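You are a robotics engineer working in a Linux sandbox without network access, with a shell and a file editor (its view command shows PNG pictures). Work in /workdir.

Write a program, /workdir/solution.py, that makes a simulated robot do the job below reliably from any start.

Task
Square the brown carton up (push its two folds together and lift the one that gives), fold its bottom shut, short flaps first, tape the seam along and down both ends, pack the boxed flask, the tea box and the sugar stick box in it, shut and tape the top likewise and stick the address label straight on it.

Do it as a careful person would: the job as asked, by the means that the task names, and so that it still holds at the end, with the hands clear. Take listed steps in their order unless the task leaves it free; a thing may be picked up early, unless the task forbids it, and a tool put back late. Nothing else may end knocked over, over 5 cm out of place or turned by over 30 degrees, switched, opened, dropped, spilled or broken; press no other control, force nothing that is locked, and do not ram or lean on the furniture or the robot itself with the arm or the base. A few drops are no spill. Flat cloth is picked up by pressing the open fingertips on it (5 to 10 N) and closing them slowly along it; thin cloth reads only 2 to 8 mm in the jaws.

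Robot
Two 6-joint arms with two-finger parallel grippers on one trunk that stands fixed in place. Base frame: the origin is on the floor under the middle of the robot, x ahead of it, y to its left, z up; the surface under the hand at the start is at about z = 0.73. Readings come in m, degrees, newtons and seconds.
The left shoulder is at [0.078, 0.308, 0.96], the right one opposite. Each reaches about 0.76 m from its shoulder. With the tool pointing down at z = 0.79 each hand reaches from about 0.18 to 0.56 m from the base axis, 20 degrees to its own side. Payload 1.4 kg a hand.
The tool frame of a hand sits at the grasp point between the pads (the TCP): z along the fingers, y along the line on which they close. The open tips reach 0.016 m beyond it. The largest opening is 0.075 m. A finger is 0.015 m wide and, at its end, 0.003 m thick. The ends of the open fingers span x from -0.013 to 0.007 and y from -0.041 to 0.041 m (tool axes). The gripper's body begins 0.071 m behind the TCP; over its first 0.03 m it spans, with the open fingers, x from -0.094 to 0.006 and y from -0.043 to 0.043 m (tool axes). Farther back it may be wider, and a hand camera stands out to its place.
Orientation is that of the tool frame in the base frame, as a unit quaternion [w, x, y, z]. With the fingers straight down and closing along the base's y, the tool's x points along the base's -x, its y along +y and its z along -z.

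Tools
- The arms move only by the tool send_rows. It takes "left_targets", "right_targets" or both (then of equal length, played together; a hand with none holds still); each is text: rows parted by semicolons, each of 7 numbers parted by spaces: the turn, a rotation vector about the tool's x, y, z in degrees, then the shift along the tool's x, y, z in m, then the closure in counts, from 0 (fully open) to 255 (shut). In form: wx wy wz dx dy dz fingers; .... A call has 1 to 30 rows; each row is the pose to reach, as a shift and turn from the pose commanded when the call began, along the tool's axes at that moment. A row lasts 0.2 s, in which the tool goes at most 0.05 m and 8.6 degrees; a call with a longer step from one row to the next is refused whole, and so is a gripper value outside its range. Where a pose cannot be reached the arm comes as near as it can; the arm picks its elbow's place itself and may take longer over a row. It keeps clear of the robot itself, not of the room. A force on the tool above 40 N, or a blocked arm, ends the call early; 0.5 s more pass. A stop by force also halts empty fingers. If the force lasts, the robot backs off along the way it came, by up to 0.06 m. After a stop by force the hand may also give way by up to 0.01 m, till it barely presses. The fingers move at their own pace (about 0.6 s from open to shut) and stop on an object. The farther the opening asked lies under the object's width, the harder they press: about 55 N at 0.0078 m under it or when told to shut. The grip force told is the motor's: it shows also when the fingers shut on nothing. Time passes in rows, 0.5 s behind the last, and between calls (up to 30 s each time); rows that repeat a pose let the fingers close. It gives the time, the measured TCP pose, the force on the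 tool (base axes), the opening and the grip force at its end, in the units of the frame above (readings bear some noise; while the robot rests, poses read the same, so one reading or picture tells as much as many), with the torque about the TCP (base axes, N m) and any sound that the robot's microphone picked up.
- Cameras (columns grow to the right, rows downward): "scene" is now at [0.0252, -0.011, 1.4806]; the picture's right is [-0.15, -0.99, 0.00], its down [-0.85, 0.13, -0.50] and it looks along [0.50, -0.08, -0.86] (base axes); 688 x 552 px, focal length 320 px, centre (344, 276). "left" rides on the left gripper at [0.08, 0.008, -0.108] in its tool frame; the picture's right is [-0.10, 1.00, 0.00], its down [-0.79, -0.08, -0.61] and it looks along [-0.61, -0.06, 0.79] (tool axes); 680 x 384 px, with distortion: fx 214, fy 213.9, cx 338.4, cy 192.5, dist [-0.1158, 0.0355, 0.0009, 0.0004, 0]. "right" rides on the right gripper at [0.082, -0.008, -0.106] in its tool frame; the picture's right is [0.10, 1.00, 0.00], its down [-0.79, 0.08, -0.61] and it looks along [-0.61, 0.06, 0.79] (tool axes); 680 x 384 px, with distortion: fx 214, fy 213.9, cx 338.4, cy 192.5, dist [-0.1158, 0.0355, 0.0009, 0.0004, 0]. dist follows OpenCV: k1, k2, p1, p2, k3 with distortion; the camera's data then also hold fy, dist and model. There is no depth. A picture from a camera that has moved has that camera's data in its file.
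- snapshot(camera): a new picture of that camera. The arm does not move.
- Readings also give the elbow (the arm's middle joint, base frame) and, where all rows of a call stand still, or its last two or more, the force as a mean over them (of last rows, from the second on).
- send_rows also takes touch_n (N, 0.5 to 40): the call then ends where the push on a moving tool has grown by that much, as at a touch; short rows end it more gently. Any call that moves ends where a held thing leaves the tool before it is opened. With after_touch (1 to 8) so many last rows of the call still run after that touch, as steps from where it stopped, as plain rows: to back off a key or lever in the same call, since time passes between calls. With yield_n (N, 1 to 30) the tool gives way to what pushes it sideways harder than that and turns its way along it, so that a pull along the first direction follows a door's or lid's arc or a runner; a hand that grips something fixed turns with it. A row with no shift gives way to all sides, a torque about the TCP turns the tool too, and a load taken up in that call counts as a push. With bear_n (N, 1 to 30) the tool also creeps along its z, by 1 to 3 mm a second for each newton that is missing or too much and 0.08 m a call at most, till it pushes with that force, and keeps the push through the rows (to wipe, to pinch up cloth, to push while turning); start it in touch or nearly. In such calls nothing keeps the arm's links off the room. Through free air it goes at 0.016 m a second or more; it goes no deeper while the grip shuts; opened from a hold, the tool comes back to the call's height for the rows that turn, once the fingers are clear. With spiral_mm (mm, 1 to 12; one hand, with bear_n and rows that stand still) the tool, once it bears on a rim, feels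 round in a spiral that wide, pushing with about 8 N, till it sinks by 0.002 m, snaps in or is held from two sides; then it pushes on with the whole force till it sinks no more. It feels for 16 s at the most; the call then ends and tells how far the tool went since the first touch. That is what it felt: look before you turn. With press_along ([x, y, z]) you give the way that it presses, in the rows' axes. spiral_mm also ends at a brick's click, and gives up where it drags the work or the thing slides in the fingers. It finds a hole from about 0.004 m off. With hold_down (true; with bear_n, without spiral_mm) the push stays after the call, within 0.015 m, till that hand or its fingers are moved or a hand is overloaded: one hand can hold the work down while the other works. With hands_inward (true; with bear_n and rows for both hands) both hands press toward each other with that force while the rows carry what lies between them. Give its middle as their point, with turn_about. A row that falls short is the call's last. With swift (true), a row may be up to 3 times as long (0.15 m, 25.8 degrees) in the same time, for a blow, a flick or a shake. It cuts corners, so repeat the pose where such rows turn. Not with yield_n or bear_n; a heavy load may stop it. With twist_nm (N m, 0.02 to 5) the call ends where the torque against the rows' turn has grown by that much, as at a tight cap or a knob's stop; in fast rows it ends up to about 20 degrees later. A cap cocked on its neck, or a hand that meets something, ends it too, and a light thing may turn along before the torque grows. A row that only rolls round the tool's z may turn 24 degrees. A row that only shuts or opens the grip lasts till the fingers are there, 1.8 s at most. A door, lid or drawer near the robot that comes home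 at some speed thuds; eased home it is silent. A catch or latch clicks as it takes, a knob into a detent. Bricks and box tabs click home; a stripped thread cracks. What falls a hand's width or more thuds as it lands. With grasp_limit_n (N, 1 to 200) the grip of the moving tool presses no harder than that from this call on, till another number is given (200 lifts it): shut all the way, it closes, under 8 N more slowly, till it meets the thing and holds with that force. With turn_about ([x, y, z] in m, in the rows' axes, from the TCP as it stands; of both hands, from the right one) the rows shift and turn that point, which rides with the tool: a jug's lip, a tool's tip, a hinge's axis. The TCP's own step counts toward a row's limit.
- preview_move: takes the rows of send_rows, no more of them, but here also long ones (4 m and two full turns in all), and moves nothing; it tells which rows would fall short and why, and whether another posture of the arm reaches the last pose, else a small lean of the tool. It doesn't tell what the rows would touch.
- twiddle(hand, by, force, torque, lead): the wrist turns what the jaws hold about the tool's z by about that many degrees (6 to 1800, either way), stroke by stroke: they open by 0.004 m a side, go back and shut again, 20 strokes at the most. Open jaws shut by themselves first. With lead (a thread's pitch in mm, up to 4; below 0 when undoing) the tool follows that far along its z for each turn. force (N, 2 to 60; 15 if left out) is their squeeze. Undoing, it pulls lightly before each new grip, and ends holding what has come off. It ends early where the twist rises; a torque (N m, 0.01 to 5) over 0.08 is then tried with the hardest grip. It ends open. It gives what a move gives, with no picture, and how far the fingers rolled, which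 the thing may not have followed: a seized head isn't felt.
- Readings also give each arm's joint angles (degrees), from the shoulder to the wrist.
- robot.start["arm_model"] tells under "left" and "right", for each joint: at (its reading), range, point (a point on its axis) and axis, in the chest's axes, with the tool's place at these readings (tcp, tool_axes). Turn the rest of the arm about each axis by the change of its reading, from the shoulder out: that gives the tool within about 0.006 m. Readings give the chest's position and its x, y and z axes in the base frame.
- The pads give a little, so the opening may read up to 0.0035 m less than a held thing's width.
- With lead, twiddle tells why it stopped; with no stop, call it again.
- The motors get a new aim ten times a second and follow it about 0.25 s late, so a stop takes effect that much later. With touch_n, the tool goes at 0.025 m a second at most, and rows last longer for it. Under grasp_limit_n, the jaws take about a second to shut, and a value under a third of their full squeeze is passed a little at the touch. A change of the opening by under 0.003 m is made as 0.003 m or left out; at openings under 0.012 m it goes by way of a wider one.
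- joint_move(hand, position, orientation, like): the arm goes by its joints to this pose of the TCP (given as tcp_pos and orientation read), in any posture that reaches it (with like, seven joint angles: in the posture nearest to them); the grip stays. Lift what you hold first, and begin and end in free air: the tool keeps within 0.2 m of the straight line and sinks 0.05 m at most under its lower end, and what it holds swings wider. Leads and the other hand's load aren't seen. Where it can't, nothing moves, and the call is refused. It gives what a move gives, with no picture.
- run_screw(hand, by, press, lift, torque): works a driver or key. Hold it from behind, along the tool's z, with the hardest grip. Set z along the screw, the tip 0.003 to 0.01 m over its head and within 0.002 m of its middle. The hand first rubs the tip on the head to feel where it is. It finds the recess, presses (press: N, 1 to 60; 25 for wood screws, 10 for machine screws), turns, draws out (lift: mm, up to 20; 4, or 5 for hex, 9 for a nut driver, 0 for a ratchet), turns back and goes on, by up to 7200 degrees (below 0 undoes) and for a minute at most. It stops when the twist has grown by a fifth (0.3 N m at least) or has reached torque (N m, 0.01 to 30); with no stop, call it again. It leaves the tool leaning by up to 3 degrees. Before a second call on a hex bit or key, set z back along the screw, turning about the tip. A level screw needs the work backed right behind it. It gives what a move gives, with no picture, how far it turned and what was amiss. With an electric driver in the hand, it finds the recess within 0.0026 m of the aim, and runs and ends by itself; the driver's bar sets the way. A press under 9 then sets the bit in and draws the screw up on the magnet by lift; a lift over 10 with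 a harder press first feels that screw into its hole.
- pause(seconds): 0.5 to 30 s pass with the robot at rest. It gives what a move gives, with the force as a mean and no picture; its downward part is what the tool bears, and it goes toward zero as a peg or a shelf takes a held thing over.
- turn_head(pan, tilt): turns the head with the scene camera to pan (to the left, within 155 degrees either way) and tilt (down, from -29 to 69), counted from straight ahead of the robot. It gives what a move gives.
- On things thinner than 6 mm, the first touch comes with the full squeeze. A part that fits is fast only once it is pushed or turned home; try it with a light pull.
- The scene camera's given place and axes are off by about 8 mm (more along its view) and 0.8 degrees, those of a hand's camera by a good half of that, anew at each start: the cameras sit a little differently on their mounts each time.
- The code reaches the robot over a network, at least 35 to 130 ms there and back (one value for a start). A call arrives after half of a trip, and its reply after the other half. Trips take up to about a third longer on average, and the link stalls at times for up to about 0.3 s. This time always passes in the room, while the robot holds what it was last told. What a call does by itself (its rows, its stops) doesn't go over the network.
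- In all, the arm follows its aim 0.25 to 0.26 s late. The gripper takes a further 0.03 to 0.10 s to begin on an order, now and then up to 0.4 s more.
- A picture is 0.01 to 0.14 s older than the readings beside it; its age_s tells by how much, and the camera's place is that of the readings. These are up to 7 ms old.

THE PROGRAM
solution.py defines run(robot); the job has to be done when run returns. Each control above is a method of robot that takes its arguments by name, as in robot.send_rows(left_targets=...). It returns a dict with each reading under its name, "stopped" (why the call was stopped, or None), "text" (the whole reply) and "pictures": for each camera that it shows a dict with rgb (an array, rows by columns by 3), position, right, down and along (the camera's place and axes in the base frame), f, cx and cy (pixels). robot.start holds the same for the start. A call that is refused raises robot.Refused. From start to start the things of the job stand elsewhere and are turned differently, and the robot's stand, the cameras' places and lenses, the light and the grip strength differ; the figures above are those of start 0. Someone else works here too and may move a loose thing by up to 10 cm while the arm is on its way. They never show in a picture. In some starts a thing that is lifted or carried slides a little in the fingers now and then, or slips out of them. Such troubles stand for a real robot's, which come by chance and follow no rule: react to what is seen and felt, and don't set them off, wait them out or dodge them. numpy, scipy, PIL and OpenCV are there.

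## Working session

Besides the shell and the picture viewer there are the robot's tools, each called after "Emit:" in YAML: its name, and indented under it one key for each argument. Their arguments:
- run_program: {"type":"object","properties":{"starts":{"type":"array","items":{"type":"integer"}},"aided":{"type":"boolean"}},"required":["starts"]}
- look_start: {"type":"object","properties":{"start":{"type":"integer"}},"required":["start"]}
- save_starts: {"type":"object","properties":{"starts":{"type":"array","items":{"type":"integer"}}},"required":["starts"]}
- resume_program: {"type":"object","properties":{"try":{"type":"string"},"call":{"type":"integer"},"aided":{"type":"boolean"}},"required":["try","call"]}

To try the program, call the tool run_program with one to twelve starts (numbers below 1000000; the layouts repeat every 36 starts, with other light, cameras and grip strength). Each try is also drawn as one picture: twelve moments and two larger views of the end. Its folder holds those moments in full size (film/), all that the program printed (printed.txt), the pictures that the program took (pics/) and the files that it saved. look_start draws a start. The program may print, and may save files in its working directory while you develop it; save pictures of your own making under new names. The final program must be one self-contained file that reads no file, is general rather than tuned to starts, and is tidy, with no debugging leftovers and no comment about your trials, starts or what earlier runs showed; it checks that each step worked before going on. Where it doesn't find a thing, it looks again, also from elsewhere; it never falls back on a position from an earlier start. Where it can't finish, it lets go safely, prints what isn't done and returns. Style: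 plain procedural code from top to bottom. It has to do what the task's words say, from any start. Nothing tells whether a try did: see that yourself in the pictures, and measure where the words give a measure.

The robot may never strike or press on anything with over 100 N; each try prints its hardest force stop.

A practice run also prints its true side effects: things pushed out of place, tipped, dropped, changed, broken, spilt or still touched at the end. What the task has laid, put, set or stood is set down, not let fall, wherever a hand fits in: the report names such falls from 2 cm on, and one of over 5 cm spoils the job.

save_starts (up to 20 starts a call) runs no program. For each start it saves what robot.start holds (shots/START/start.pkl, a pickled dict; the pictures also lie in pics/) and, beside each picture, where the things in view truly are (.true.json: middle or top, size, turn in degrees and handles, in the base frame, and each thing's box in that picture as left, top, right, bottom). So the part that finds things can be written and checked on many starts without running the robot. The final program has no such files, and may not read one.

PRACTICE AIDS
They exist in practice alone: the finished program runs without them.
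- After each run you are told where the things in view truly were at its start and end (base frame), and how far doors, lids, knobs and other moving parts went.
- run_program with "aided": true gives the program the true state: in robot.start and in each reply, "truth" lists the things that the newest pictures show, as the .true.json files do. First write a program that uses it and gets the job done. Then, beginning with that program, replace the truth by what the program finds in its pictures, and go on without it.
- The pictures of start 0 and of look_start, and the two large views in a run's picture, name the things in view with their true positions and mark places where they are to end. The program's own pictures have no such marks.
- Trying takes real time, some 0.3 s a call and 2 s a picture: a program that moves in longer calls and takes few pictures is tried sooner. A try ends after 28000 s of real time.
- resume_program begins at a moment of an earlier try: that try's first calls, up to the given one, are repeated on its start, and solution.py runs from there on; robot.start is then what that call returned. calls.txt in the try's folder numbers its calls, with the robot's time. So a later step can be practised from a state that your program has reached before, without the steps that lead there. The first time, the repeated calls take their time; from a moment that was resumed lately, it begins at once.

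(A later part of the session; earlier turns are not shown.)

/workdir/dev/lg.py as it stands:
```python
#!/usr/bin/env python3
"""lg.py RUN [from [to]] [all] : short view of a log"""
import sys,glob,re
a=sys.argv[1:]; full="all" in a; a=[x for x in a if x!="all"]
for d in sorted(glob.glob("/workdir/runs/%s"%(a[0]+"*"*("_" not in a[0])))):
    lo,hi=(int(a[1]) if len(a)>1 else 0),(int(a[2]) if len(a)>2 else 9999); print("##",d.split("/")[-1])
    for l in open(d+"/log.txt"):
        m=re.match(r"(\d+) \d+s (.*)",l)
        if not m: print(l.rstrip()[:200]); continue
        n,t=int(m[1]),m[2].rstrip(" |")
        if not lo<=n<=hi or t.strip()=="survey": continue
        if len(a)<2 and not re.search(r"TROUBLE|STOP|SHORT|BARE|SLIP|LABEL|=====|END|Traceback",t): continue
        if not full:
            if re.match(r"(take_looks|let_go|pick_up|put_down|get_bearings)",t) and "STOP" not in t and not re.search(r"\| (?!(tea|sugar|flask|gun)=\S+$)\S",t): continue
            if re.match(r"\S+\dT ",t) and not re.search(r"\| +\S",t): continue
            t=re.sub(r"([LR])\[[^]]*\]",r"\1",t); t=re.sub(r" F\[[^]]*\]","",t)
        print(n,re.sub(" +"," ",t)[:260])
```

Emit:
run_program:
  starts: [24,32,11,13,69,71,44,45,55,70]
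  aided: true

```text
start 24: the program ran to its end; ended at 868 s after 466 calls; force stops 0; side effects: none; picture: runs/115_start24/film.png
truly, at the start (base frame, m): brown carton middle [0.427, -0.131, 0.732], turned -80.0 degrees; boxed flask middle [0.325, 0.15, 0.757], turned -90.0 degrees; brown carton inside top [0.383, -0.139, 0.818], turned -80.0 degrees; tea box middle [0.494, 0.227, 0.751], turned -157.0 degrees; sugar stick box middle [0.431, 0.089, 0.747], turned -14.0 degrees; address label middle [0.619, 0.164, 0.805], turned -101.0 degrees; brown carton left bottom flap middle [0.333, -0.112, 0.739], turned to 0.0 degrees (shut 90.0, open 0.0); brown carton front bottom flap middle [0.335, -0.147, 0.732], turned to 0.0 degrees (shut 90.0, open 0.0); brown carton left wall middle [0.421, -0.096, 0.739], turned to 2.0 degrees (shut 90.0, open 0.0); brown carton back bottom flap middle [0.365, -0.315, 0.742], turned to 0.0 degrees (shut 90.0, open 0.0); brown carton back wall middle [0.458, -0.298, 0.742], turned to 178.0 degrees (shut 90.0, open 0.0); brown carton left top flap middle [0.509, -0.08, 0.739], turned to 0.0 degrees (shut 90.0, open 0.0); brown carton front top flap middle [0.52, -0.114, 0.732], turned to 0.0 degrees (shut 90.0, open 0.0); brown carton back top flap middle [0.55, -0.281, 0.742], turned to 0.0 degrees (shut 90.0, open 0.0)
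truly, at the end (base frame, m): brown carton middle [0.436, -0.234, 0.782], turned 154.0 degrees; brown carton inside top [0.474, -0.156, 0.738], turned 154.0 degrees; sugar stick box middle [0.508, -0.232, 0.755], turned -25.0 degrees; address label middle [0.494, -0.117, 0.835], turned -117.0 degrees; red tape gun middle [0.475, -0.604, 0.759], turned -9.0 degrees
truly, parts that move: brown carton left bottom flap turns from 90 (shut) to 0 (open) degrees: 0 at the start, 0 to 122.5 on the way, 89.8 at the end; brown carton front bottom flap turns from 90 (shut) to 0 (open) degrees: 0 at the start, -3.3 to 90.3 on the way, 90 at the end; brown carton left wall turns from 90 (shut) to 0 (open) degrees: 2 at the start, 2 to 102.7 on the way, 89 at the end; brown carton back bottom flap turns from 90 (shut) to 0 (open) degrees: 0 at the start, -7.2 to 90.3 on the way, 90 at the end; brown carton back wall turns from 90 (shut) to 0 (open) degrees: 178 at the start, 77.3 to 178 on the way, 91 at the end; brown carton left top flap turns from 90 (shut) to 0 (open) degrees: 0 at the start, -2.7 to 115.2 on the way, 90 at the end; brown carton front top flap turns from 90 (shut) to 0 (open) degrees: 0 at the start, -2.9 to 90.3 on the way, 90.2 at the end; brown carton back top flap turns from 90 (shut) to 0 (open) degrees: 0 at the start, -0.9 to 90.3 on the way, 90.2 at the end
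The carton is packed, taped and labelled.

start 32: the program ran to its end; ended at 800 s after 475 calls; force stops 0; side effects: none; picture: runs/115_start32/film.png
truly, at the start (base frame, m): brown carton middle [0.488, -0.265, 0.732], turned -90.0 degrees; boxed flask middle [0.385, 0.025, 0.757], turned 85.0 degrees; brown carton inside top [0.443, -0.265, 0.818], turned -90.0 degrees; tea box middle [0.492, 0.088, 0.751], turned -139.0 degrees; sugar stick box middle [0.509, -0.048, 0.747], turned -119.0 degrees; address label middle [0.613, 0.01, 0.805], turned -90.0 degrees; brown carton left bottom flap middle [0.398, -0.23, 0.739], turned to 0.0 degrees (shut 90.0, open 0.0); brown carton front bottom flap middle [0.394, -0.265, 0.732], turned to 0.0 degrees (shut 90.0, open 0.0); brown carton left wall middle [0.488, -0.23, 0.739], turned to 2.0 degrees (shut 90.0, open 0.0); brown carton back bottom flap middle [0.394, -0.435, 0.742], turned to 0.0 degrees (shut 90.0, open 0.0); brown carton left top flap middle [0.578, -0.23, 0.739], turned to 0.0 degrees (shut 90.0, open 0.0); brown carton back wall middle [0.488, -0.435, 0.742], turned to 178.0 degrees (shut 90.0, open 0.0); brown carton front top flap middle [0.582, -0.265, 0.732], turned to 0.0 degrees (shut 90.0, open 0.0); brown carton back top flap middle [0.582, -0.435, 0.742], turned to 0.0 degrees (shut 90.0, open 0.0); label feeder middle [0.639, 0.01, 0.767], turned -90.0 degrees
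truly, at the end (base frame, m): brown carton middle [0.415, -0.201, 0.866], turned -23.0 degrees; boxed flask middle [0.422, 0.231, 0.757], turned 145.0 degrees; brown carton inside top [0.449, -0.121, 0.911], turned -23.0 degrees; tea box middle [0.578, 0.243, 0.751], turned 164.0 degrees; sugar stick box middle [0.343, 0.159, 0.747], turned -78.0 degrees; address label middle [0.613, 0.01, 0.805], turned -90.0 degrees; red tape gun middle [0.411, -0.508, 0.759], turned 68.0 degrees
truly, parts that move: brown carton left bottom flap turns from 90 (shut) to 0 (open) degrees: 0 at the start, 0 to 123.9 on the way, 90 at the end; brown carton front bottom flap turns from 90 (shut) to 0 (open) degrees: 0 at the start, -1 to 90.3 on the way, 90.2 at the end; brown carton left wall turns from 90 (shut) to 0 (open) degrees: 2 at the start, 2 to 135 on the way, 87.8 at the end; brown carton back bottom flap turns from 90 (shut) to 0 (open) degrees: 0 at the start, -7.7 to 90.3 on the way, 90.3 at the end; brown carton left top flap turns from 90 (shut) to 0 (open) degrees: 0 at the start, 0 to 0 on the way, 0 at the end; brown carton back wall turns from 90 (shut) to 0 (open) degrees: 178 at the start, 45 to 178 on the way, 92.2 at the end; brown carton front top flap turns from 90 (shut) to 0 (open) degrees: 0 at the start, -1.4 to 5.3 on the way, 0.6 at the end; brown carton back top flap turns from 90 (shut) to 0 (open) degrees: 0 at the start, -1.5 to 1.9 on the way, 1.7 at the end
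Trying to shut and tape the bottom: stopped in row 6 (left hand): the arm was blocked (hand on something outside); the commanded pose is now the measured one.
Trying to shut and tape the bottom: stopped in row 6 (left hand): the arm was blocked (hand on something outside); the commanded pose is now the measured one.
Trying to shut and tape the bottom: stopped in row 6 (left hand): the arm was blocked (hand on something outside); the commanded pose is now the measured one.
Trying to shut and tape the bottom: stopped in row 6 (left hand): the arm was blocked (hand on something outside); the commanded pose is now the measured one.
Trying to shut and tape the bottom: stopped in row 6 (left hand): the arm was blocked (hand on something outside); the commanded pose is now the measured one.
Not done: shut and tape the bottom, lay it on its end, stand it upright, pack the flask, pack the tea, pack the sugar, shut and tape the top, put the gun back, stick the label on.

start 11: the program ran to its end; ended at 905 s after 497 calls; force stops 0; side effects: none; picture: runs/115_start11/film.png
truly, at the start (base frame, m): boxed flask middle [0.258, 0.119, 0.757], turned -94.0 degrees; brown carton inside top [0.381, -0.093, 0.818], turned -95.0 degrees; tea box middle [0.413, 0.252, 0.751], turned -170.0 degrees; sugar stick box middle [0.381, 0.102, 0.747], turned -4.0 degrees; address label middle [0.55, 0.119, 0.805], turned -78.0 degrees; brown carton back bottom flap middle [0.316, -0.258, 0.742], turned to 0.0 degrees (shut 90.0, open 0.0); brown carton back wall middle [0.409, -0.266, 0.742], turned to 178.0 degrees (shut 90.0, open 0.0); brown carton front bottom flap middle [0.332, -0.088, 0.732], turned to 0.0 degrees (shut 90.0, open 0.0); brown carton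 left bottom flap middle [0.339, -0.054, 0.739], turned to 0.0 degrees (shut 90.0, open 0.0); brown carton left wall middle [0.428, -0.062, 0.739], turned to 2.0 degrees (shut 90.0, open 0.0); brown carton back top flap middle [0.503, -0.275, 0.742], turned to 0.0 degrees (shut 90.0, open 0.0); brown carton front top flap middle [0.518, -0.106, 0.732], turned to 0.0 degrees (shut 90.0, open 0.0); brown carton left top flap middle [0.518, -0.071, 0.739], turned to 0.0 degrees (shut 90.0, open 0.0); label feeder middle [0.575, 0.124, 0.767], turned -78.0 degrees; leaflet middle [0.722, -0.221, 0.863], turned -75.0 degrees
truly, at the end (base frame, m): brown carton middle [0.353, -0.311, 0.866], turned -31.0 degrees; boxed flask middle [0.55, 0.305, 0.757], turned -65.0 degrees; brown carton inside top [0.397, -0.237, 0.911], turned -31.0 degrees; tea box middle [0.413, 0.252, 0.751], turned -170.0 degrees; sugar stick box middle [0.265, 0.286, 0.747], turned -67.0 degrees; address label middle [0.55, 0.119, 0.805], turned -78.0 degrees; brown carton front bottom flap middle [0.375, -0.274, 0.917], turned to 90.2 degrees (shut 90.0, open 0.0); red tape gun middle [0.434, -0.518, 0.759], turned 77.0 degrees; brown carton front top flap middle [0.355, -0.307, 0.773], turned to 5.6 degrees (shut 90.0, open 0.0); brown carton left bottom flap middle [0.332, -0.199, 0.913], turned to 90.0 degrees (shut 90.0, open 0.0); brown carton left wall middle [0.295, -0.176, 0.866], turned to 87.7 degrees (shut 90.0, open 0.0); brown carton right wall middle [0.505, -0.3, 0.866], turned to 87.7 degrees (shut 90.0, open 0.0); brown carton back bottom flap middle [0.425, -0.202, 0.917], turned to 90.3 degrees (shut 90.0, open 0.0)
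truly, parts that move: brown carton back bottom flap turns from 90 (shut) to 0 (open) degrees: 0 at the start, -8 to 90.3 on the way, 90.3 at the end; brown carton back wall turns from 90 (shut) to 0 (open) degrees: 178 at the start, 73.9 to 178 on the way, 92.3 at the end; brown carton front bottom flap turns from 90 (shut) to 0 (open) degrees: 0 at the start, -1.3 to 90.3 on the way, 90.2 at the end; brown carton left bottom flap turns from 90 (shut) to 0 (open) degrees: 0 at the start, 0 to 128.7 on the way, 90 at the end; brown carton left wall turns from 90 (shut) to 0 (open) degrees: 2 at the start, 2 to 106.1 on the way, 87.7 at the end; brown carton back top flap turns from 90 (shut) to 0 (open) degrees: 0 at the start, -2.3 to 1.5 on the way, -0.7 at the end; brown carton front top flap turns from 90 (shut) to 0 (open) degrees: 0 at the start, -0.2 to 15.8 on the way, 5.6 at the end; brown carton left top flap turns from 90 (shut) to 0 (open) degrees: 0 at the start, 0 to 1.2 on the way, 0.8 at the end
Trying to shut and tape the bottom: stopped in row 7 (left hand): the arm was blocked (hand on something outside); the commanded pose is now the measured one.
Trying to shut and tape the bottom: stopped in row 7 (left hand): the arm was blocked (hand on something outside); the commanded pose is now the measured one.
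Trying to shut and tape the bottom: stopped in row 7 (left hand): the arm was blocked (hand on something outside); the commanded pose is now the measured one.
Trying to shut and tape the bottom: stopped in row 7 (left hand): the arm was blocked (hand on something outside); the commanded pose is now the measured one.
Trying to shut and tape the bottom: stopped in row 7 (left hand): the arm was blocked (hand on something outside); the commanded pose is now the measured one.
Not done: shut and tape the bottom, lay it on its end, stand it upright, pack the flask, pack the tea, pack the sugar, shut and tape the top, put the gun back, stick the label on.

start 13: the program ran to its end; ended at 1020 s after 556 calls; force stops 0; side effects: none; picture: runs/115_start13/film.png
truly, at the start (base frame, m): brown carton middle [0.48, -0.224, 0.732], turned -93.0 degrees; boxed flask middle [0.266, 0.058, 0.757], turned 96.0 degrees; brown carton inside top [0.436, -0.222, 0.818], turned -93.0 degrees; tea box middle [0.403, 0.119, 0.751], turned 27.0 degrees; sugar stick box middle [0.395, -0.005, 0.747], turned -134.0 degrees; address label middle [0.513, 0.06, 0.805], turned -90.0 degrees; brown carton front bottom flap middle [0.387, -0.22, 0.732], turned to 0.0 degrees (shut 90.0, open 0.0); brown carton left bottom flap middle [0.392, -0.185, 0.739], turned to 0.0 degrees (shut 90.0, open 0.0); brown carton back bottom flap middle [0.379, -0.389, 0.742], turned to 0.0 degrees (shut 90.0, open 0.0); brown carton left wall middle [0.482, -0.189, 0.739], turned to 2.0 degrees (shut 90.0, open 0.0); brown carton back wall middle [0.473, -0.394, 0.742], turned to 178.0 degrees (shut 90.0, open 0.0); brown carton left top flap middle [0.572, -0.193, 0.739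], turned to 0.0 degrees (shut 90.0, open 0.0); brown carton front top flap middle [0.574, -0.228, 0.732], turned to 0.0 degrees (shut 90.0, open 0.0); brown carton back top flap middle [0.566, -0.398, 0.742], turned to 0.0 degrees (shut 90.0, open 0.0); label feeder middle [0.539, 0.06, 0.767], turned -90.0 degrees
truly, at the end (base frame, m): brown carton middle [0.448, -0.256, 0.782], turned 148.0 degrees; sugar stick box middle [0.503, -0.259, 0.755], turned 146.0 degrees; address label middle [0.521, -0.146, 0.835], turned -123.0 degrees; red tape gun middle [0.443, -0.648, 0.759], turned 11.0 degrees
truly, parts that move: brown carton front bottom flap turns from 90 (shut) to 0 (open) degrees: 0 at the start, -1.1 to 90.3 on the way, 90 at the end; brown carton left bottom flap turns from 90 (shut) to 0 (open) degrees: 0 at the start, 0 to 120.4 on the way, 89.7 at the end; brown carton back bottom flap turns from 90 (shut) to 0 (open) degrees: 0 at the start, -7.8 to 90.3 on the way, 90 at the end; brown carton left wall turns from 90 (shut) to 0 (open) degrees: 2 at the start, 2 to 104.3 on the way, 87.7 at the end; brown carton back wall turns from 90 (shut) to 0 (open) degrees: 178 at the start, 75.7 to 178 on the way, 92.3 at the end; brown carton left top flap turns from 90 (shut) to 0 (open) degrees: 0 at the start, -6.5 to 111.9 on the way, 90 at the end; brown carton front top flap turns from 90 (shut) to 0 (open) degrees: 0 at the start, -2.6 to 90.3 on the way, 90.2 at the end; brown carton back top flap turns from 90 (shut) to 0 (open) degrees: 0 at the start, -1.2 to 90.3 on the way, 90.2 at the end
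Trying to square the carton: stopped in row 6 (left hand): the held thing left the tool; the commanded pose is now the measured one.
Trying to square the carton: the fingers aren't at the folds.
Trying to shut and tape the top: a short flap doesn't go down.
The carton is packed, taped and labelled.

start 69: the program ran to its end; ended at 932 s after 504 calls; force stops 0; side effects: none; picture: runs/115_start69/film.png
truly, at the start (base frame, m): brown carton middle [0.524, -0.255, 0.732], turned -116.0 degrees; boxed flask middle [0.376, 0.158, 0.757], turned 92.0 degrees; brown carton inside top [0.484, -0.236, 0.818], turned -116.0 degrees; tea box middle [0.467, 0.101, 0.751], turned 78.0 degrees; sugar stick box middle [0.455, -0.036, 0.747], turned 178.0 degrees; address label middle [0.606, 0.037, 0.805], turned -124.0 degrees; brown carton front bottom flap middle [0.44, -0.214, 0.732], turned to 0.0 degrees (shut 90.0, open 0.0); brown carton left bottom flap middle [0.459, -0.184, 0.739], turned to 0.0 degrees (shut 90.0, open 0.0); brown carton back bottom flap middle [0.364, -0.366, 0.742], turned to 0.0 degrees (shut 90.0, open 0.0); brown carton right bottom flap middle [0.352, -0.399, 0.735], turned to -0.0 degrees (shut 90.0, open 0.0); brown carton left wall middle [0.539, -0.224, 0.739], turned to 2.0 degrees (shut 90.0, open 0.0); brown carton back wall middle [0.449, -0.408, 0.742], turned to 178.0 degrees (shut 90.0, open 0.0); brown carton left top flap middle [0.62, -0.263, 0.739], turned to 0.0 degrees (shut 90.0, open 0.0); brown carton back top flap middle [0.533, -0.449, 0.742], turned to 0.0 degrees (shut 90.0, open 0.0)
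truly, at the end (base frame, m): brown carton middle [0.457, -0.213, 0.782], turned 153.0 degrees; brown carton inside top [0.497, -0.136, 0.738], turned 153.0 degrees; sugar stick box middle [0.527, -0.21, 0.755], turned 155.0 degrees; address label middle [0.51, -0.098, 0.835], turned -117.0 degrees; red tape gun middle [0.534, -0.628, 0.759], turned 24.0 degrees
truly, parts that move: brown carton front bottom flap turns from 90 (shut) to 0 (open) degrees: 0 at the start, -1.5 to 90.3 on the way, 90 at the end; brown carton left bottom flap turns from 90 (shut) to 0 (open) degrees: 0 at the start, 0 to 118.8 on the way, 89.7 at the end; brown carton back bottom flap turns from 90 (shut) to 0 (open) degrees: 0 at the start, -8.3 to 90.3 on the way, 90 at the end; brown carton right bottom flap turns from 90 (shut) to 0 (open) degrees: -0 at the start, -0 to 115 on the way, 89.7 at the end; brown carton left wall turns from 90 (shut) to 0 (open) degrees: 2 at the start, 2 to 103.6 on the way, 87.7 at the end; brown carton back wall turns from 90 (shut) to 0 (open) degrees: 178 at the start, 76.4 to 178 on the way, 92.3 at the end; brown carton left top flap turns from 90 (shut) to 0 (open) degrees: 0 at the start, -2.3 to 113.7 on the way, 90 at the end; brown carton back top flap turns from 90 (shut) to 0 (open) degrees: 0 at the start, -1.5 to 90.3 on the way, 90.2 at the end
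The carton is packed, taped and labelled.

start 71: the program ran to its end; ended at 1056 s after 584 calls; force stops 0; side effects: none; picture: runs/115_start71/film.png
truly, at the start (base frame, m): boxed flask middle [0.349, 0.121, 0.757], turned 89.0 degrees; brown carton inside top [0.523, -0.202, 0.818], turned -118.0 degrees; tea box middle [0.559, 0.186, 0.751], turned -91.0 degrees; sugar stick box middle [0.504, 0.013, 0.747], turned -12.0 degrees; address label middle [0.645, 0.08, 0.805], turned -90.0 degrees; brown carton back bottom flap middle [0.4, -0.329, 0.742], turned to 0.0 degrees (shut 90.0, open 0.0); brown carton front bottom flap middle [0.48, -0.179, 0.732], turned to 0.0 degrees (shut 90.0, open 0.0); brown carton left bottom flap middle [0.5, -0.15, 0.739], turned to 0.0 degrees (shut 90.0, open 0.0); brown carton right bottom flap middle [0.387, -0.362, 0.735], turned to -0.0 degrees (shut 90.0, open 0.0); brown carton back wall middle [0.483, -0.373, 0.742], turned to 178.0 degrees (shut 90.0, open 0.0); brown carton left wall middle [0.579, -0.192, 0.739], turned to 2.0 degrees (shut 90.0, open 0.0); brown carton back top flap middle [0.566, -0.417, 0.742], turned to 0.0 degrees (shut 90.0, open 0.0); brown carton left top flap middle [0.659, -0.234, 0.739], turned to 0.0 degrees (shut 90.0, open 0.0)
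truly, at the end (base frame, m): brown carton middle [0.408, -0.221, 0.782], turned 153.0 degrees; brown carton inside top [0.448, -0.144, 0.738], turned 153.0 degrees; sugar stick box middle [0.477, -0.219, 0.755], turned -28.0 degrees; address label middle [0.462, -0.104, 0.835], turned -118.0 degrees
truly, parts that move: brown carton back bottom flap turns from 90 (shut) to 0 (open) degrees: 0 at the start, -8.8 to 90.3 on the way, 90 at the end; brown carton front bottom flap turns from 90 (shut) to 0 (open) degrees: 0 at the start, -1.5 to 90.3 on the way, 90 at the end; brown carton left bottom flap turns from 90 (shut) to 0 (open) degrees: 0 at the start, 0 to 152.7 on the way, 89.7 at the end; brown carton right bottom flap turns from 90 (shut) to 0 (open) degrees: -0 at the start, -0.8 to 114.8 on the way, 89.7 at the end; brown carton back wall turns from 90 (shut) to 0 (open) degrees: 178 at the start, 70.8 to 178 on the way, 92.3 at the end; brown carton left wall turns from 90 (shut) to 0 (open) degrees: 2 at the start, 2 to 109.2 on the way, 87.7 at the end; brown carton back top flap turns from 90 (shut) to 0 (open) degrees: 0 at the start, -1.5 to 90.3 on the way, 90.2 at the end; brown carton left top flap turns from 90 (shut) to 0 (open) degrees: 0 at the start, -1.9 to 115.1 on the way, 89.9 at the end
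Trying to shut and tape the bottom: stopped in row 7 (right hand): the held thing left the tool; the commanded pose is now the measured one.
The carton is packed, taped and labelled.

start 44: the program ran to its end; ended at 927 s after 506 calls; force stops 0; side effects: none; picture: runs/115_start44/film.png
truly, at the start (base frame, m): boxed flask middle [0.422, 0.148, 0.757], turned -92.0 degrees; brown carton inside top [0.445, -0.114, 0.818], turned -80.0 degrees; tea box middle [0.525, 0.305, 0.751], turned 108.0 degrees; sugar stick box middle [0.528, 0.119, 0.747], turned -13.0 degrees; address label middle [0.652, 0.206, 0.805], turned -85.0 degrees; brown carton left bottom flap middle [0.395, -0.087, 0.739], turned to 0.0 degrees (shut 90.0, open 0.0); brown carton front bottom flap middle [0.397, -0.122, 0.732], turned to 0.0 degrees (shut 90.0, open 0.0); brown carton left wall middle [0.483, -0.072, 0.739], turned to 2.0 degrees (shut 90.0, open 0.0); brown carton back bottom flap middle [0.425, -0.29, 0.742], turned to 0.0 degrees (shut 90.0, open 0.0); brown carton left top flap middle [0.572, -0.057, 0.739], turned to 0.0 degrees (shut 90.0, open 0.0); brown carton back wall middle [0.517, -0.274, 0.742], turned to 178.0 degrees (shut 90.0, open 0.0)
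truly, at the end (base frame, m): brown carton middle [0.43, -0.252, 0.782], turned 147.0 degrees; brown carton inside top [0.477, -0.179, 0.738], turned 147.0 degrees; sugar stick box middle [0.498, -0.254, 0.755], turned -32.0 degrees; address label middle [0.496, -0.138, 0.835], turned -123.0 degrees
truly, parts that move: brown carton left bottom flap turns from 90 (shut) to 0 (open) degrees: 0 at the start, -0.3 to 113.3 on the way, 89.8 at the end; brown carton front bottom flap turns from 90 (shut) to 0 (open) degrees: 0 at the start, -1.5 to 90.3 on the way, 90 at the end; brown carton left wall turns from 90 (shut) to 0 (open) degrees: 2 at the start, 2 to 105.5 on the way, 87.7 at the end; brown carton back bottom flap turns from 90 (shut) to 0 (open) degrees: 0 at the start, -8.2 to 90.3 on the way, 90 at the end; brown carton left top flap turns from 90 (shut) to 0 (open) degrees: 0 at the start, -3.7 to 113.2 on the way, 89.9 at the end; brown carton back wall turns from 90 (shut) to 0 (open) degrees: 178 at the start, 74.5 to 178 on the way, 92.3 at the end; brown carton front top flap turns from 90 (shut) to 0 (open) degrees: 0 at the start, -4.9 to 90.3 on the way, 90.2 at the end; brown carton back top flap turns from 90 (shut) to 0 (open) degrees: 0 at the start, -1.1 to 90.3 on the way, 90.2 at the end
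Trying to shut and tape the bottom: stopped in row 8 (right hand): the held thing left the tool; the commanded pose is now the measured one.
The carton is packed, taped and labelled.

start 45: the program ran to its end; ended at 666 s after 372 calls; force stops 0; side effects: none; picture: runs/115_start45/film.png
truly, at the start (base frame, m): boxed flask middle [0.378, 0.195, 0.757], turned -90.0 degrees; brown carton inside top [0.487, -0.056, 0.818], turned -95.0 degrees; tea box middle [0.504, 0.3, 0.751], turned 173.0 degrees; sugar stick box middle [0.498, 0.122, 0.747], turned 0.0 degrees; address label middle [0.613, 0.21, 0.805], turned -90.0 degrees; brown carton front bottom flap middle [0.438, -0.051, 0.732], turned to 0.0 degrees (shut 90.0, open 0.0); brown carton left bottom flap middle [0.445, -0.016, 0.739], turned to 0.0 degrees (shut 90.0, open 0.0); brown carton back bottom flap middle [0.422, -0.22, 0.742], turned to 0.0 degrees (shut 90.0, open 0.0); brown carton left wall middle [0.535, -0.025, 0.739], turned to 2.0 degrees (shut 90.0, open 0.0); brown carton back wall middle [0.516, -0.229, 0.742], turned to 178.0 degrees (shut 90.0, open 0.0); label feeder middle [0.639, 0.21, 0.767], turned -90.0 degrees; brown carton left top flap middle [0.624, -0.033, 0.739], turned to 0.0 degrees (shut 90.0, open 0.0); brown carton back top flap middle [0.609, -0.238, 0.742], turned to 0.0 degrees (shut 90.0, open 0.0)
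truly, at the end (base frame, m): brown carton middle [0.46, -0.211, 0.866], turned -28.0 degrees; boxed flask middle [0.374, 0.336, 0.757], turned 84.0 degrees; brown carton inside top [0.5, -0.134, 0.911], turned -28.0 degrees; tea box middle [0.491, 0.347, 0.751], turned 120.0 degrees; sugar stick box middle [0.565, 0.409, 0.747], turned 19.0 degrees; address label middle [0.613, 0.21, 0.805], turned -90.0 degrees; red tape gun middle [0.432, -0.509, 0.759], turned 64.0 degrees
truly, parts that move: brown carton front bottom flap turns from 90 (shut) to 0 (open) degrees: 0 at the start, -0.4 to 90.3 on the way, 90.2 at the end; brown carton left bottom flap turns from 90 (shut) to 0 (open) degrees: 0 at the start, -0.4 to 124.4 on the way, 90 at the end; brown carton back bottom flap turns from 90 (shut) to 0 (open) degrees: 0 at the start, -8 to 90.3 on the way, 90.2 at the end; brown carton left wall turns from 90 (shut) to 0 (open) degrees: 2 at the start, 2 to 105.5 on the way, 87.7 at the end; brown carton back wall turns from 90 (shut) to 0 (open) degrees: 178 at the start, 74.5 to 178 on the way, 92.3 at the end; brown carton left top flap turns from 90 (shut) to 0 (open) degrees: 0 at the start, 0 to 0.1 on the way, 0.1 at the end; brown carton back top flap turns from 90 (shut) to 0 (open) degrees: 0 at the start, -0.6 to 2.2 on the way, 0.3 at the end; brown carton front top flap turns from 90 (shut) to 0 (open) degrees: 0 at the start, -1 to 5.2 on the way, 0.5 at the end
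Trying to square the carton: the fingers aren't at the folds.
Starting the strip: the tape doesn't take hold.
Trying to shut and tape the bottom: the tape has a gap.
Trying to shut and tape the bottom: the right hand doesn't get there.
Drawing the right hand back: the right arm doesn't reach.
Trying to shut and tape the bottom: the right hand doesn't get there.
Drawing the right hand back: the right arm doesn't reach.
Trying to shut and tape the bottom: the right hand doesn't get there.
Drawing the right hand back: the right arm doesn't reach.
Trying to shut and tape the bottom: the right hand doesn't get there.
Drawing the right hand back: the right arm doesn't reach.
Not done: shut and tape the bottom, lay it on its end, stand it upright, pack the flask, pack the tea, pack the sugar, shut and tape the top, put the gun back, stick the label on.

start 55: the program ran to its end; ended at 908 s after 505 calls; force stops 0; side effects: none; picture: runs/115_start55/film.png
truly, at the start (base frame, m): brown carton middle [0.433, -0.255, 0.732], turned -88.0 degrees; boxed flask middle [0.329, 0.039, 0.757], turned -86.0 degrees; brown carton inside top [0.389, -0.257, 0.818], turned -88.0 degrees; tea box middle [0.446, 0.152, 0.751], turned 112.0 degrees; sugar stick box middle [0.445, -0.056, 0.747], turned 18.0 degrees; address label middle [0.581, -0.009, 0.805], turned -71.0 degrees; brown carton left bottom flap middle [0.342, -0.224, 0.739], turned to 0.0 degrees (shut 90.0, open 0.0); brown carton front bottom flap middle [0.34, -0.259, 0.732], turned to 0.0 degrees (shut 90.0, open 0.0); brown carton left wall middle [0.432, -0.22, 0.739], turned to 2.0 degrees (shut 90.0, open 0.0); brown carton left top flap middle [0.522, -0.217, 0.739], turned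 to 0.0 degrees (shut 90.0, open 0.0); brown carton back bottom flap middle [0.346, -0.429, 0.742], turned to 0.0 degrees (shut 90.0, open 0.0); brown carton front top flap middle [0.527, -0.252, 0.732], turned to 0.0 degrees (shut 90.0, open 0.0); brown carton back wall middle [0.44, -0.425, 0.742], turned to 178.0 degrees (shut 90.0, open 0.0); brown carton back top flap middle [0.534, -0.422, 0.742], turned to 0.0 degrees (shut 90.0, open 0.0); label feeder middle [0.605, -0.001, 0.767], turned -71.0 degrees
truly, at the end (base frame, m): brown carton middle [0.405, -0.403, 0.782], turned 151.0 degrees; sugar stick box middle [0.461, -0.404, 0.755], turned -31.0 degrees; address label middle [0.462, -0.292, 0.835], turned -121.0 degrees; brown carton front top flap middle [0.426, -0.365, 0.833], turned to 90.2 degrees (shut 90.0, open 0.0); brown carton right top flap middle [0.376, -0.286, 0.829], turned to 89.9 degrees (shut 90.0, open 0.0); brown carton right wall middle [0.338, -0.266, 0.782], turned to 87.7 degrees (shut 90.0, open 0.0); brown carton back top flap middle [0.463, -0.286, 0.833], turned to 90.2 degrees (shut 90.0, open 0.0); red tape gun middle [0.525, -0.669, 0.759], turned 1.0 degrees
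truly, parts that move: brown carton left bottom flap turns from 90 (shut) to 0 (open) degrees: 0 at the start, 0 to 121 on the way, 89.8 at the end; brown carton front bottom flap turns from 90 (shut) to 0 (open) degrees: 0 at the start, -0.6 to 90.3 on the way, 90 at the end; brown carton left wall turns from 90 (shut) to 0 (open) degrees: 2 at the start, 2 to 135 on the way, 87.7 at the end; brown carton left top flap turns from 90 (shut) to 0 (open) degrees: 0 at the start, -3.3 to 94.5 on the way, 90 at the end; brown carton back bottom flap turns from 90 (shut) to 0 (open) degrees: 0 at the start, -7.7 to 90.3 on the way, 90 at the end; brown carton front top flap turns from 90 (shut) to 0 (open) degrees: 0 at the start, -2.6 to 90.3 on the way, 90.2 at the end; brown carton back wall turns from 90 (shut) to 0 (open) degrees: 178 at the start, 45 to 178 on the way, 92.3 at the end; brown carton back top flap turns from 90 (shut) to 0 (open) degrees: 0 at the start, -1.3 to 90.3 on the way, 90.2 at the end
Trying to shut and tape the top: stopped in row 4 (right hand): the held thing left the tool; the commanded pose is now the measured one.
The carton is packed, taped and labelled.

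start 70: the program ran to its end; ended at 954 s after 535 calls; force stops 0; side effects: none; picture: runs/115_start70/film.png
truly, at the start (base frame, m): brown carton middle [0.431, -0.13, 0.732], turned -77.0 degrees; boxed flask middle [0.324, 0.112, 0.757], turned -89.0 degrees; brown carton inside top [0.387, -0.14, 0.818], turned -77.0 degrees; tea box middle [0.4, 0.264, 0.751], turned 8.0 degrees; sugar stick box middle [0.473, 0.141, 0.747], turned 59.0 degrees; address label middle [0.61, 0.165, 0.805], turned -109.0 degrees; brown carton front bottom flap middle [0.339, -0.151, 0.732], turned to 0.0 degrees (shut 90.0, open 0.0); brown carton left bottom flap middle [0.335, -0.116, 0.739], turned to 0.0 degrees (shut 90.0, open 0.0); brown carton left wall middle [0.423, -0.096, 0.739], turned to 2.0 degrees (shut 90.0, open 0.0); brown carton back bottom flap middle [0.377, -0.316, 0.742], turned to 0.0 degrees (shut 90.0, open 0.0); brown carton back wall middle [0.468, -0.296, 0.742], turned to 178.0 degrees (shut 90.0, open 0.0); brown carton left top flap middle [0.511, -0.076, 0.739], turned to 0.0 degrees (shut 90.0, open 0.0); brown carton front top flap middle [0.522, -0.11, 0.732], turned to 0.0 degrees (shut 90.0, open 0.0); brown carton back top flap middle [0.56, -0.275, 0.742], turned to 0.0 degrees (shut 90.0, open 0.0); leaflet middle [0.762, -0.162, 0.863], turned -104.0 degrees
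truly, at the end (base frame, m): brown carton middle [0.414, -0.246, 0.782], turned 148.0 degrees; brown carton inside top [0.46, -0.173, 0.738], turned 148.0 degrees; sugar stick box middle [0.486, -0.253, 0.755], turned 149.0 degrees; address label middle [0.488, -0.137, 0.835], turned -123.0 degrees
truly, parts that move: brown carton front bottom flap turns from 90 (shut) to 0 (open) degrees: 0 at the start, -1.6 to 90.3 on the way, 90 at the end; brown carton left bottom flap turns from 90 (shut) to 0 (open) degrees: 0 at the start, 0 to 107.3 on the way, 89.7 at the end; brown carton left wall turns from 90 (shut) to 0 (open) degrees: 2 at the start, 2 to 135 on the way, 89.3 at the end; brown carton back bottom flap turns from 90 (shut) to 0 (open) degrees: 0 at the start, -7.3 to 90.3 on the way, 90 at the end; brown carton back wall turns from 90 (shut) to 0 (open) degrees: 178 at the start, 45 to 178 on the way, 90.7 at the end; brown carton left top flap turns from 90 (shut) to 0 (open) degrees: 0 at the start, -4.1 to 113.4 on the way, 90 at the end; brown carton front top flap turns from 90 (shut) to 0 (open) degrees: 0 at the start, -2.2 to 90.3 on the way, 90.2 at the end; brown carton back top flap turns from 90 (shut) to 0 (open) degrees: 0 at the start, -1.2 to 90.3 on the way, 90.2 at the end
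Trying to pack the flask: stopped in row 5 (left hand): the held thing left the tool; the commanded pose is now the measured one.
The carton is packed, taped and labelled.
```

```bash
cd /workdir; ls runs | tail -11; python3 dev/lg.py 115_start32 | cut -c1-240 | head -24; python3 dev/lg.py 115_start45 | cut -c1-240 | head -40
```

```text
114_start32
115_start11
115_start13
115_start24
115_start32
115_start44
115_start45
115_start55
115_start69
115_start70
115_start71
## 115_start32
0 ===== 0 find the things real 0s
30 ===== 1 square the carton real 45s
98 ===== 2 stand it bottom up real 209s
110 ===== 3 shut and tape the bottom real 242s
183  SLIP [0,0,6] -1.4 err[7,-5,-3] tilt 89.4 err[10,2,-4] tilt 90.8 true 91
209 run_strip:1854 |L e[0,0,0] r0 o0.0 |R e[-2,-3,0] r1 o21.9 | STOP stopped in row 6 (left hand): the arm was blocked (hand on something outside); the commanded pose is now the measured one
223 ===== 3 shut and tape the bottom real 528s
227  BARE 56
229  BARE 2
245  SLIP [-1,0,1] -0.8 err[10,-1,-4] tilt 90.2 err[11,1,-5] tilt 91.1 true 91
272 run_strip:1854 |L e[0,0,0] r0 o0.0 |R e[-5,0,0] r1 o21.9 | STOP stopped in row 6 (left hand): the arm was blocked (hand on something outside); the commanded pose is now the measured one
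286 ===== 3 shut and tape the bottom real 666s
290  BARE 54
292  BARE 0
308  SLIP [-2,0,3] -1.0 err[8,-3,-1] tilt 89.5 err[10,1,-2] tilt 90.5 true 90
336 run_strip:1854 |L e[0,0,0] r0 o0.0 |R e[-2,0,1] r1 o21.9 | STOP stopped in row 6 (left hand): the arm was blocked (hand on something outside); the commanded pose is now the measured one
350 ===== 3 shut and tape the bottom real 808s
354  BARE 54
356  BARE 0
372  SLIP [-1,0,4] -1.0 err[8,-3,-3] tilt 89.8 err[11,2,-4] tilt 90.8 true 90
399 run_strip:1854 |L e[0,0,0] r0 o0.0 |R e[-3,-1,0] r1 o21.9 | STOP stopped in row 6 (left hand): the arm was blocked (hand on something outside); the commanded pose is now the measured one
413 ===== 3 shut and tape the bottom real 946s
417  BARE 54
## 115_start45
0 ===== 0 find the things real 0s
30 ===== 1 square the carton real 48s
88 TROUBLE pop_open:1330 the fingers aren't at the folds
95 ===== 1 square the carton real 191s
145 ===== 2 stand it bottom up real 312s
157 ===== 3 shut and tape the bottom real 339s
230  SLIP [-1,0,3] -4.6 err[1,-4,-8] tilt 89.7 err[5,2,-9] tilt 94.2 true 91
255  SLIP [0,0,6] -6.4 err[-1,-9,-9] tilt 89.8 err[4,1,-9] tilt 96.3 true 94
304  BARE 32
306  BARE 0
307 TROUBLE shut_and_tape:1942 the tape has a gap
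309 ===== 3 shut and tape the bottom real 728s
313  BARE 34
315  BARE 0
320 TROUBLE command:214 the right arm doesn't reach
321 let_go:1099 |R e[0,0,0] r0 o74.9 | STOP the right arm doesn't reach
325 ===== 3 shut and tape the bottom real 748s
329  BARE 32
331  BARE 2
336 TROUBLE command:214 the right arm doesn't reach
337 let_go:1099 |R e[0,0,0] r0 o74.9 | STOP the right arm doesn't reach
341 ===== 3 shut and tape the bottom real 767s
345  BARE 34
347  BARE 0
352 TROUBLE command:214 the right arm doesn't reach
353 let_go:1099 |R e[0,0,0] r0 o74.9 | STOP the right arm doesn't reach
357 ===== 3 shut and tape the bottom real 786s
361  BARE 32
363  BARE 0
368 TROUBLE command:214 the right arm doesn't reach
369 let_go:1099 |R e[0,0,0] r0 o74.9 | STOP the right arm doesn't reach
372 END real 805s
```

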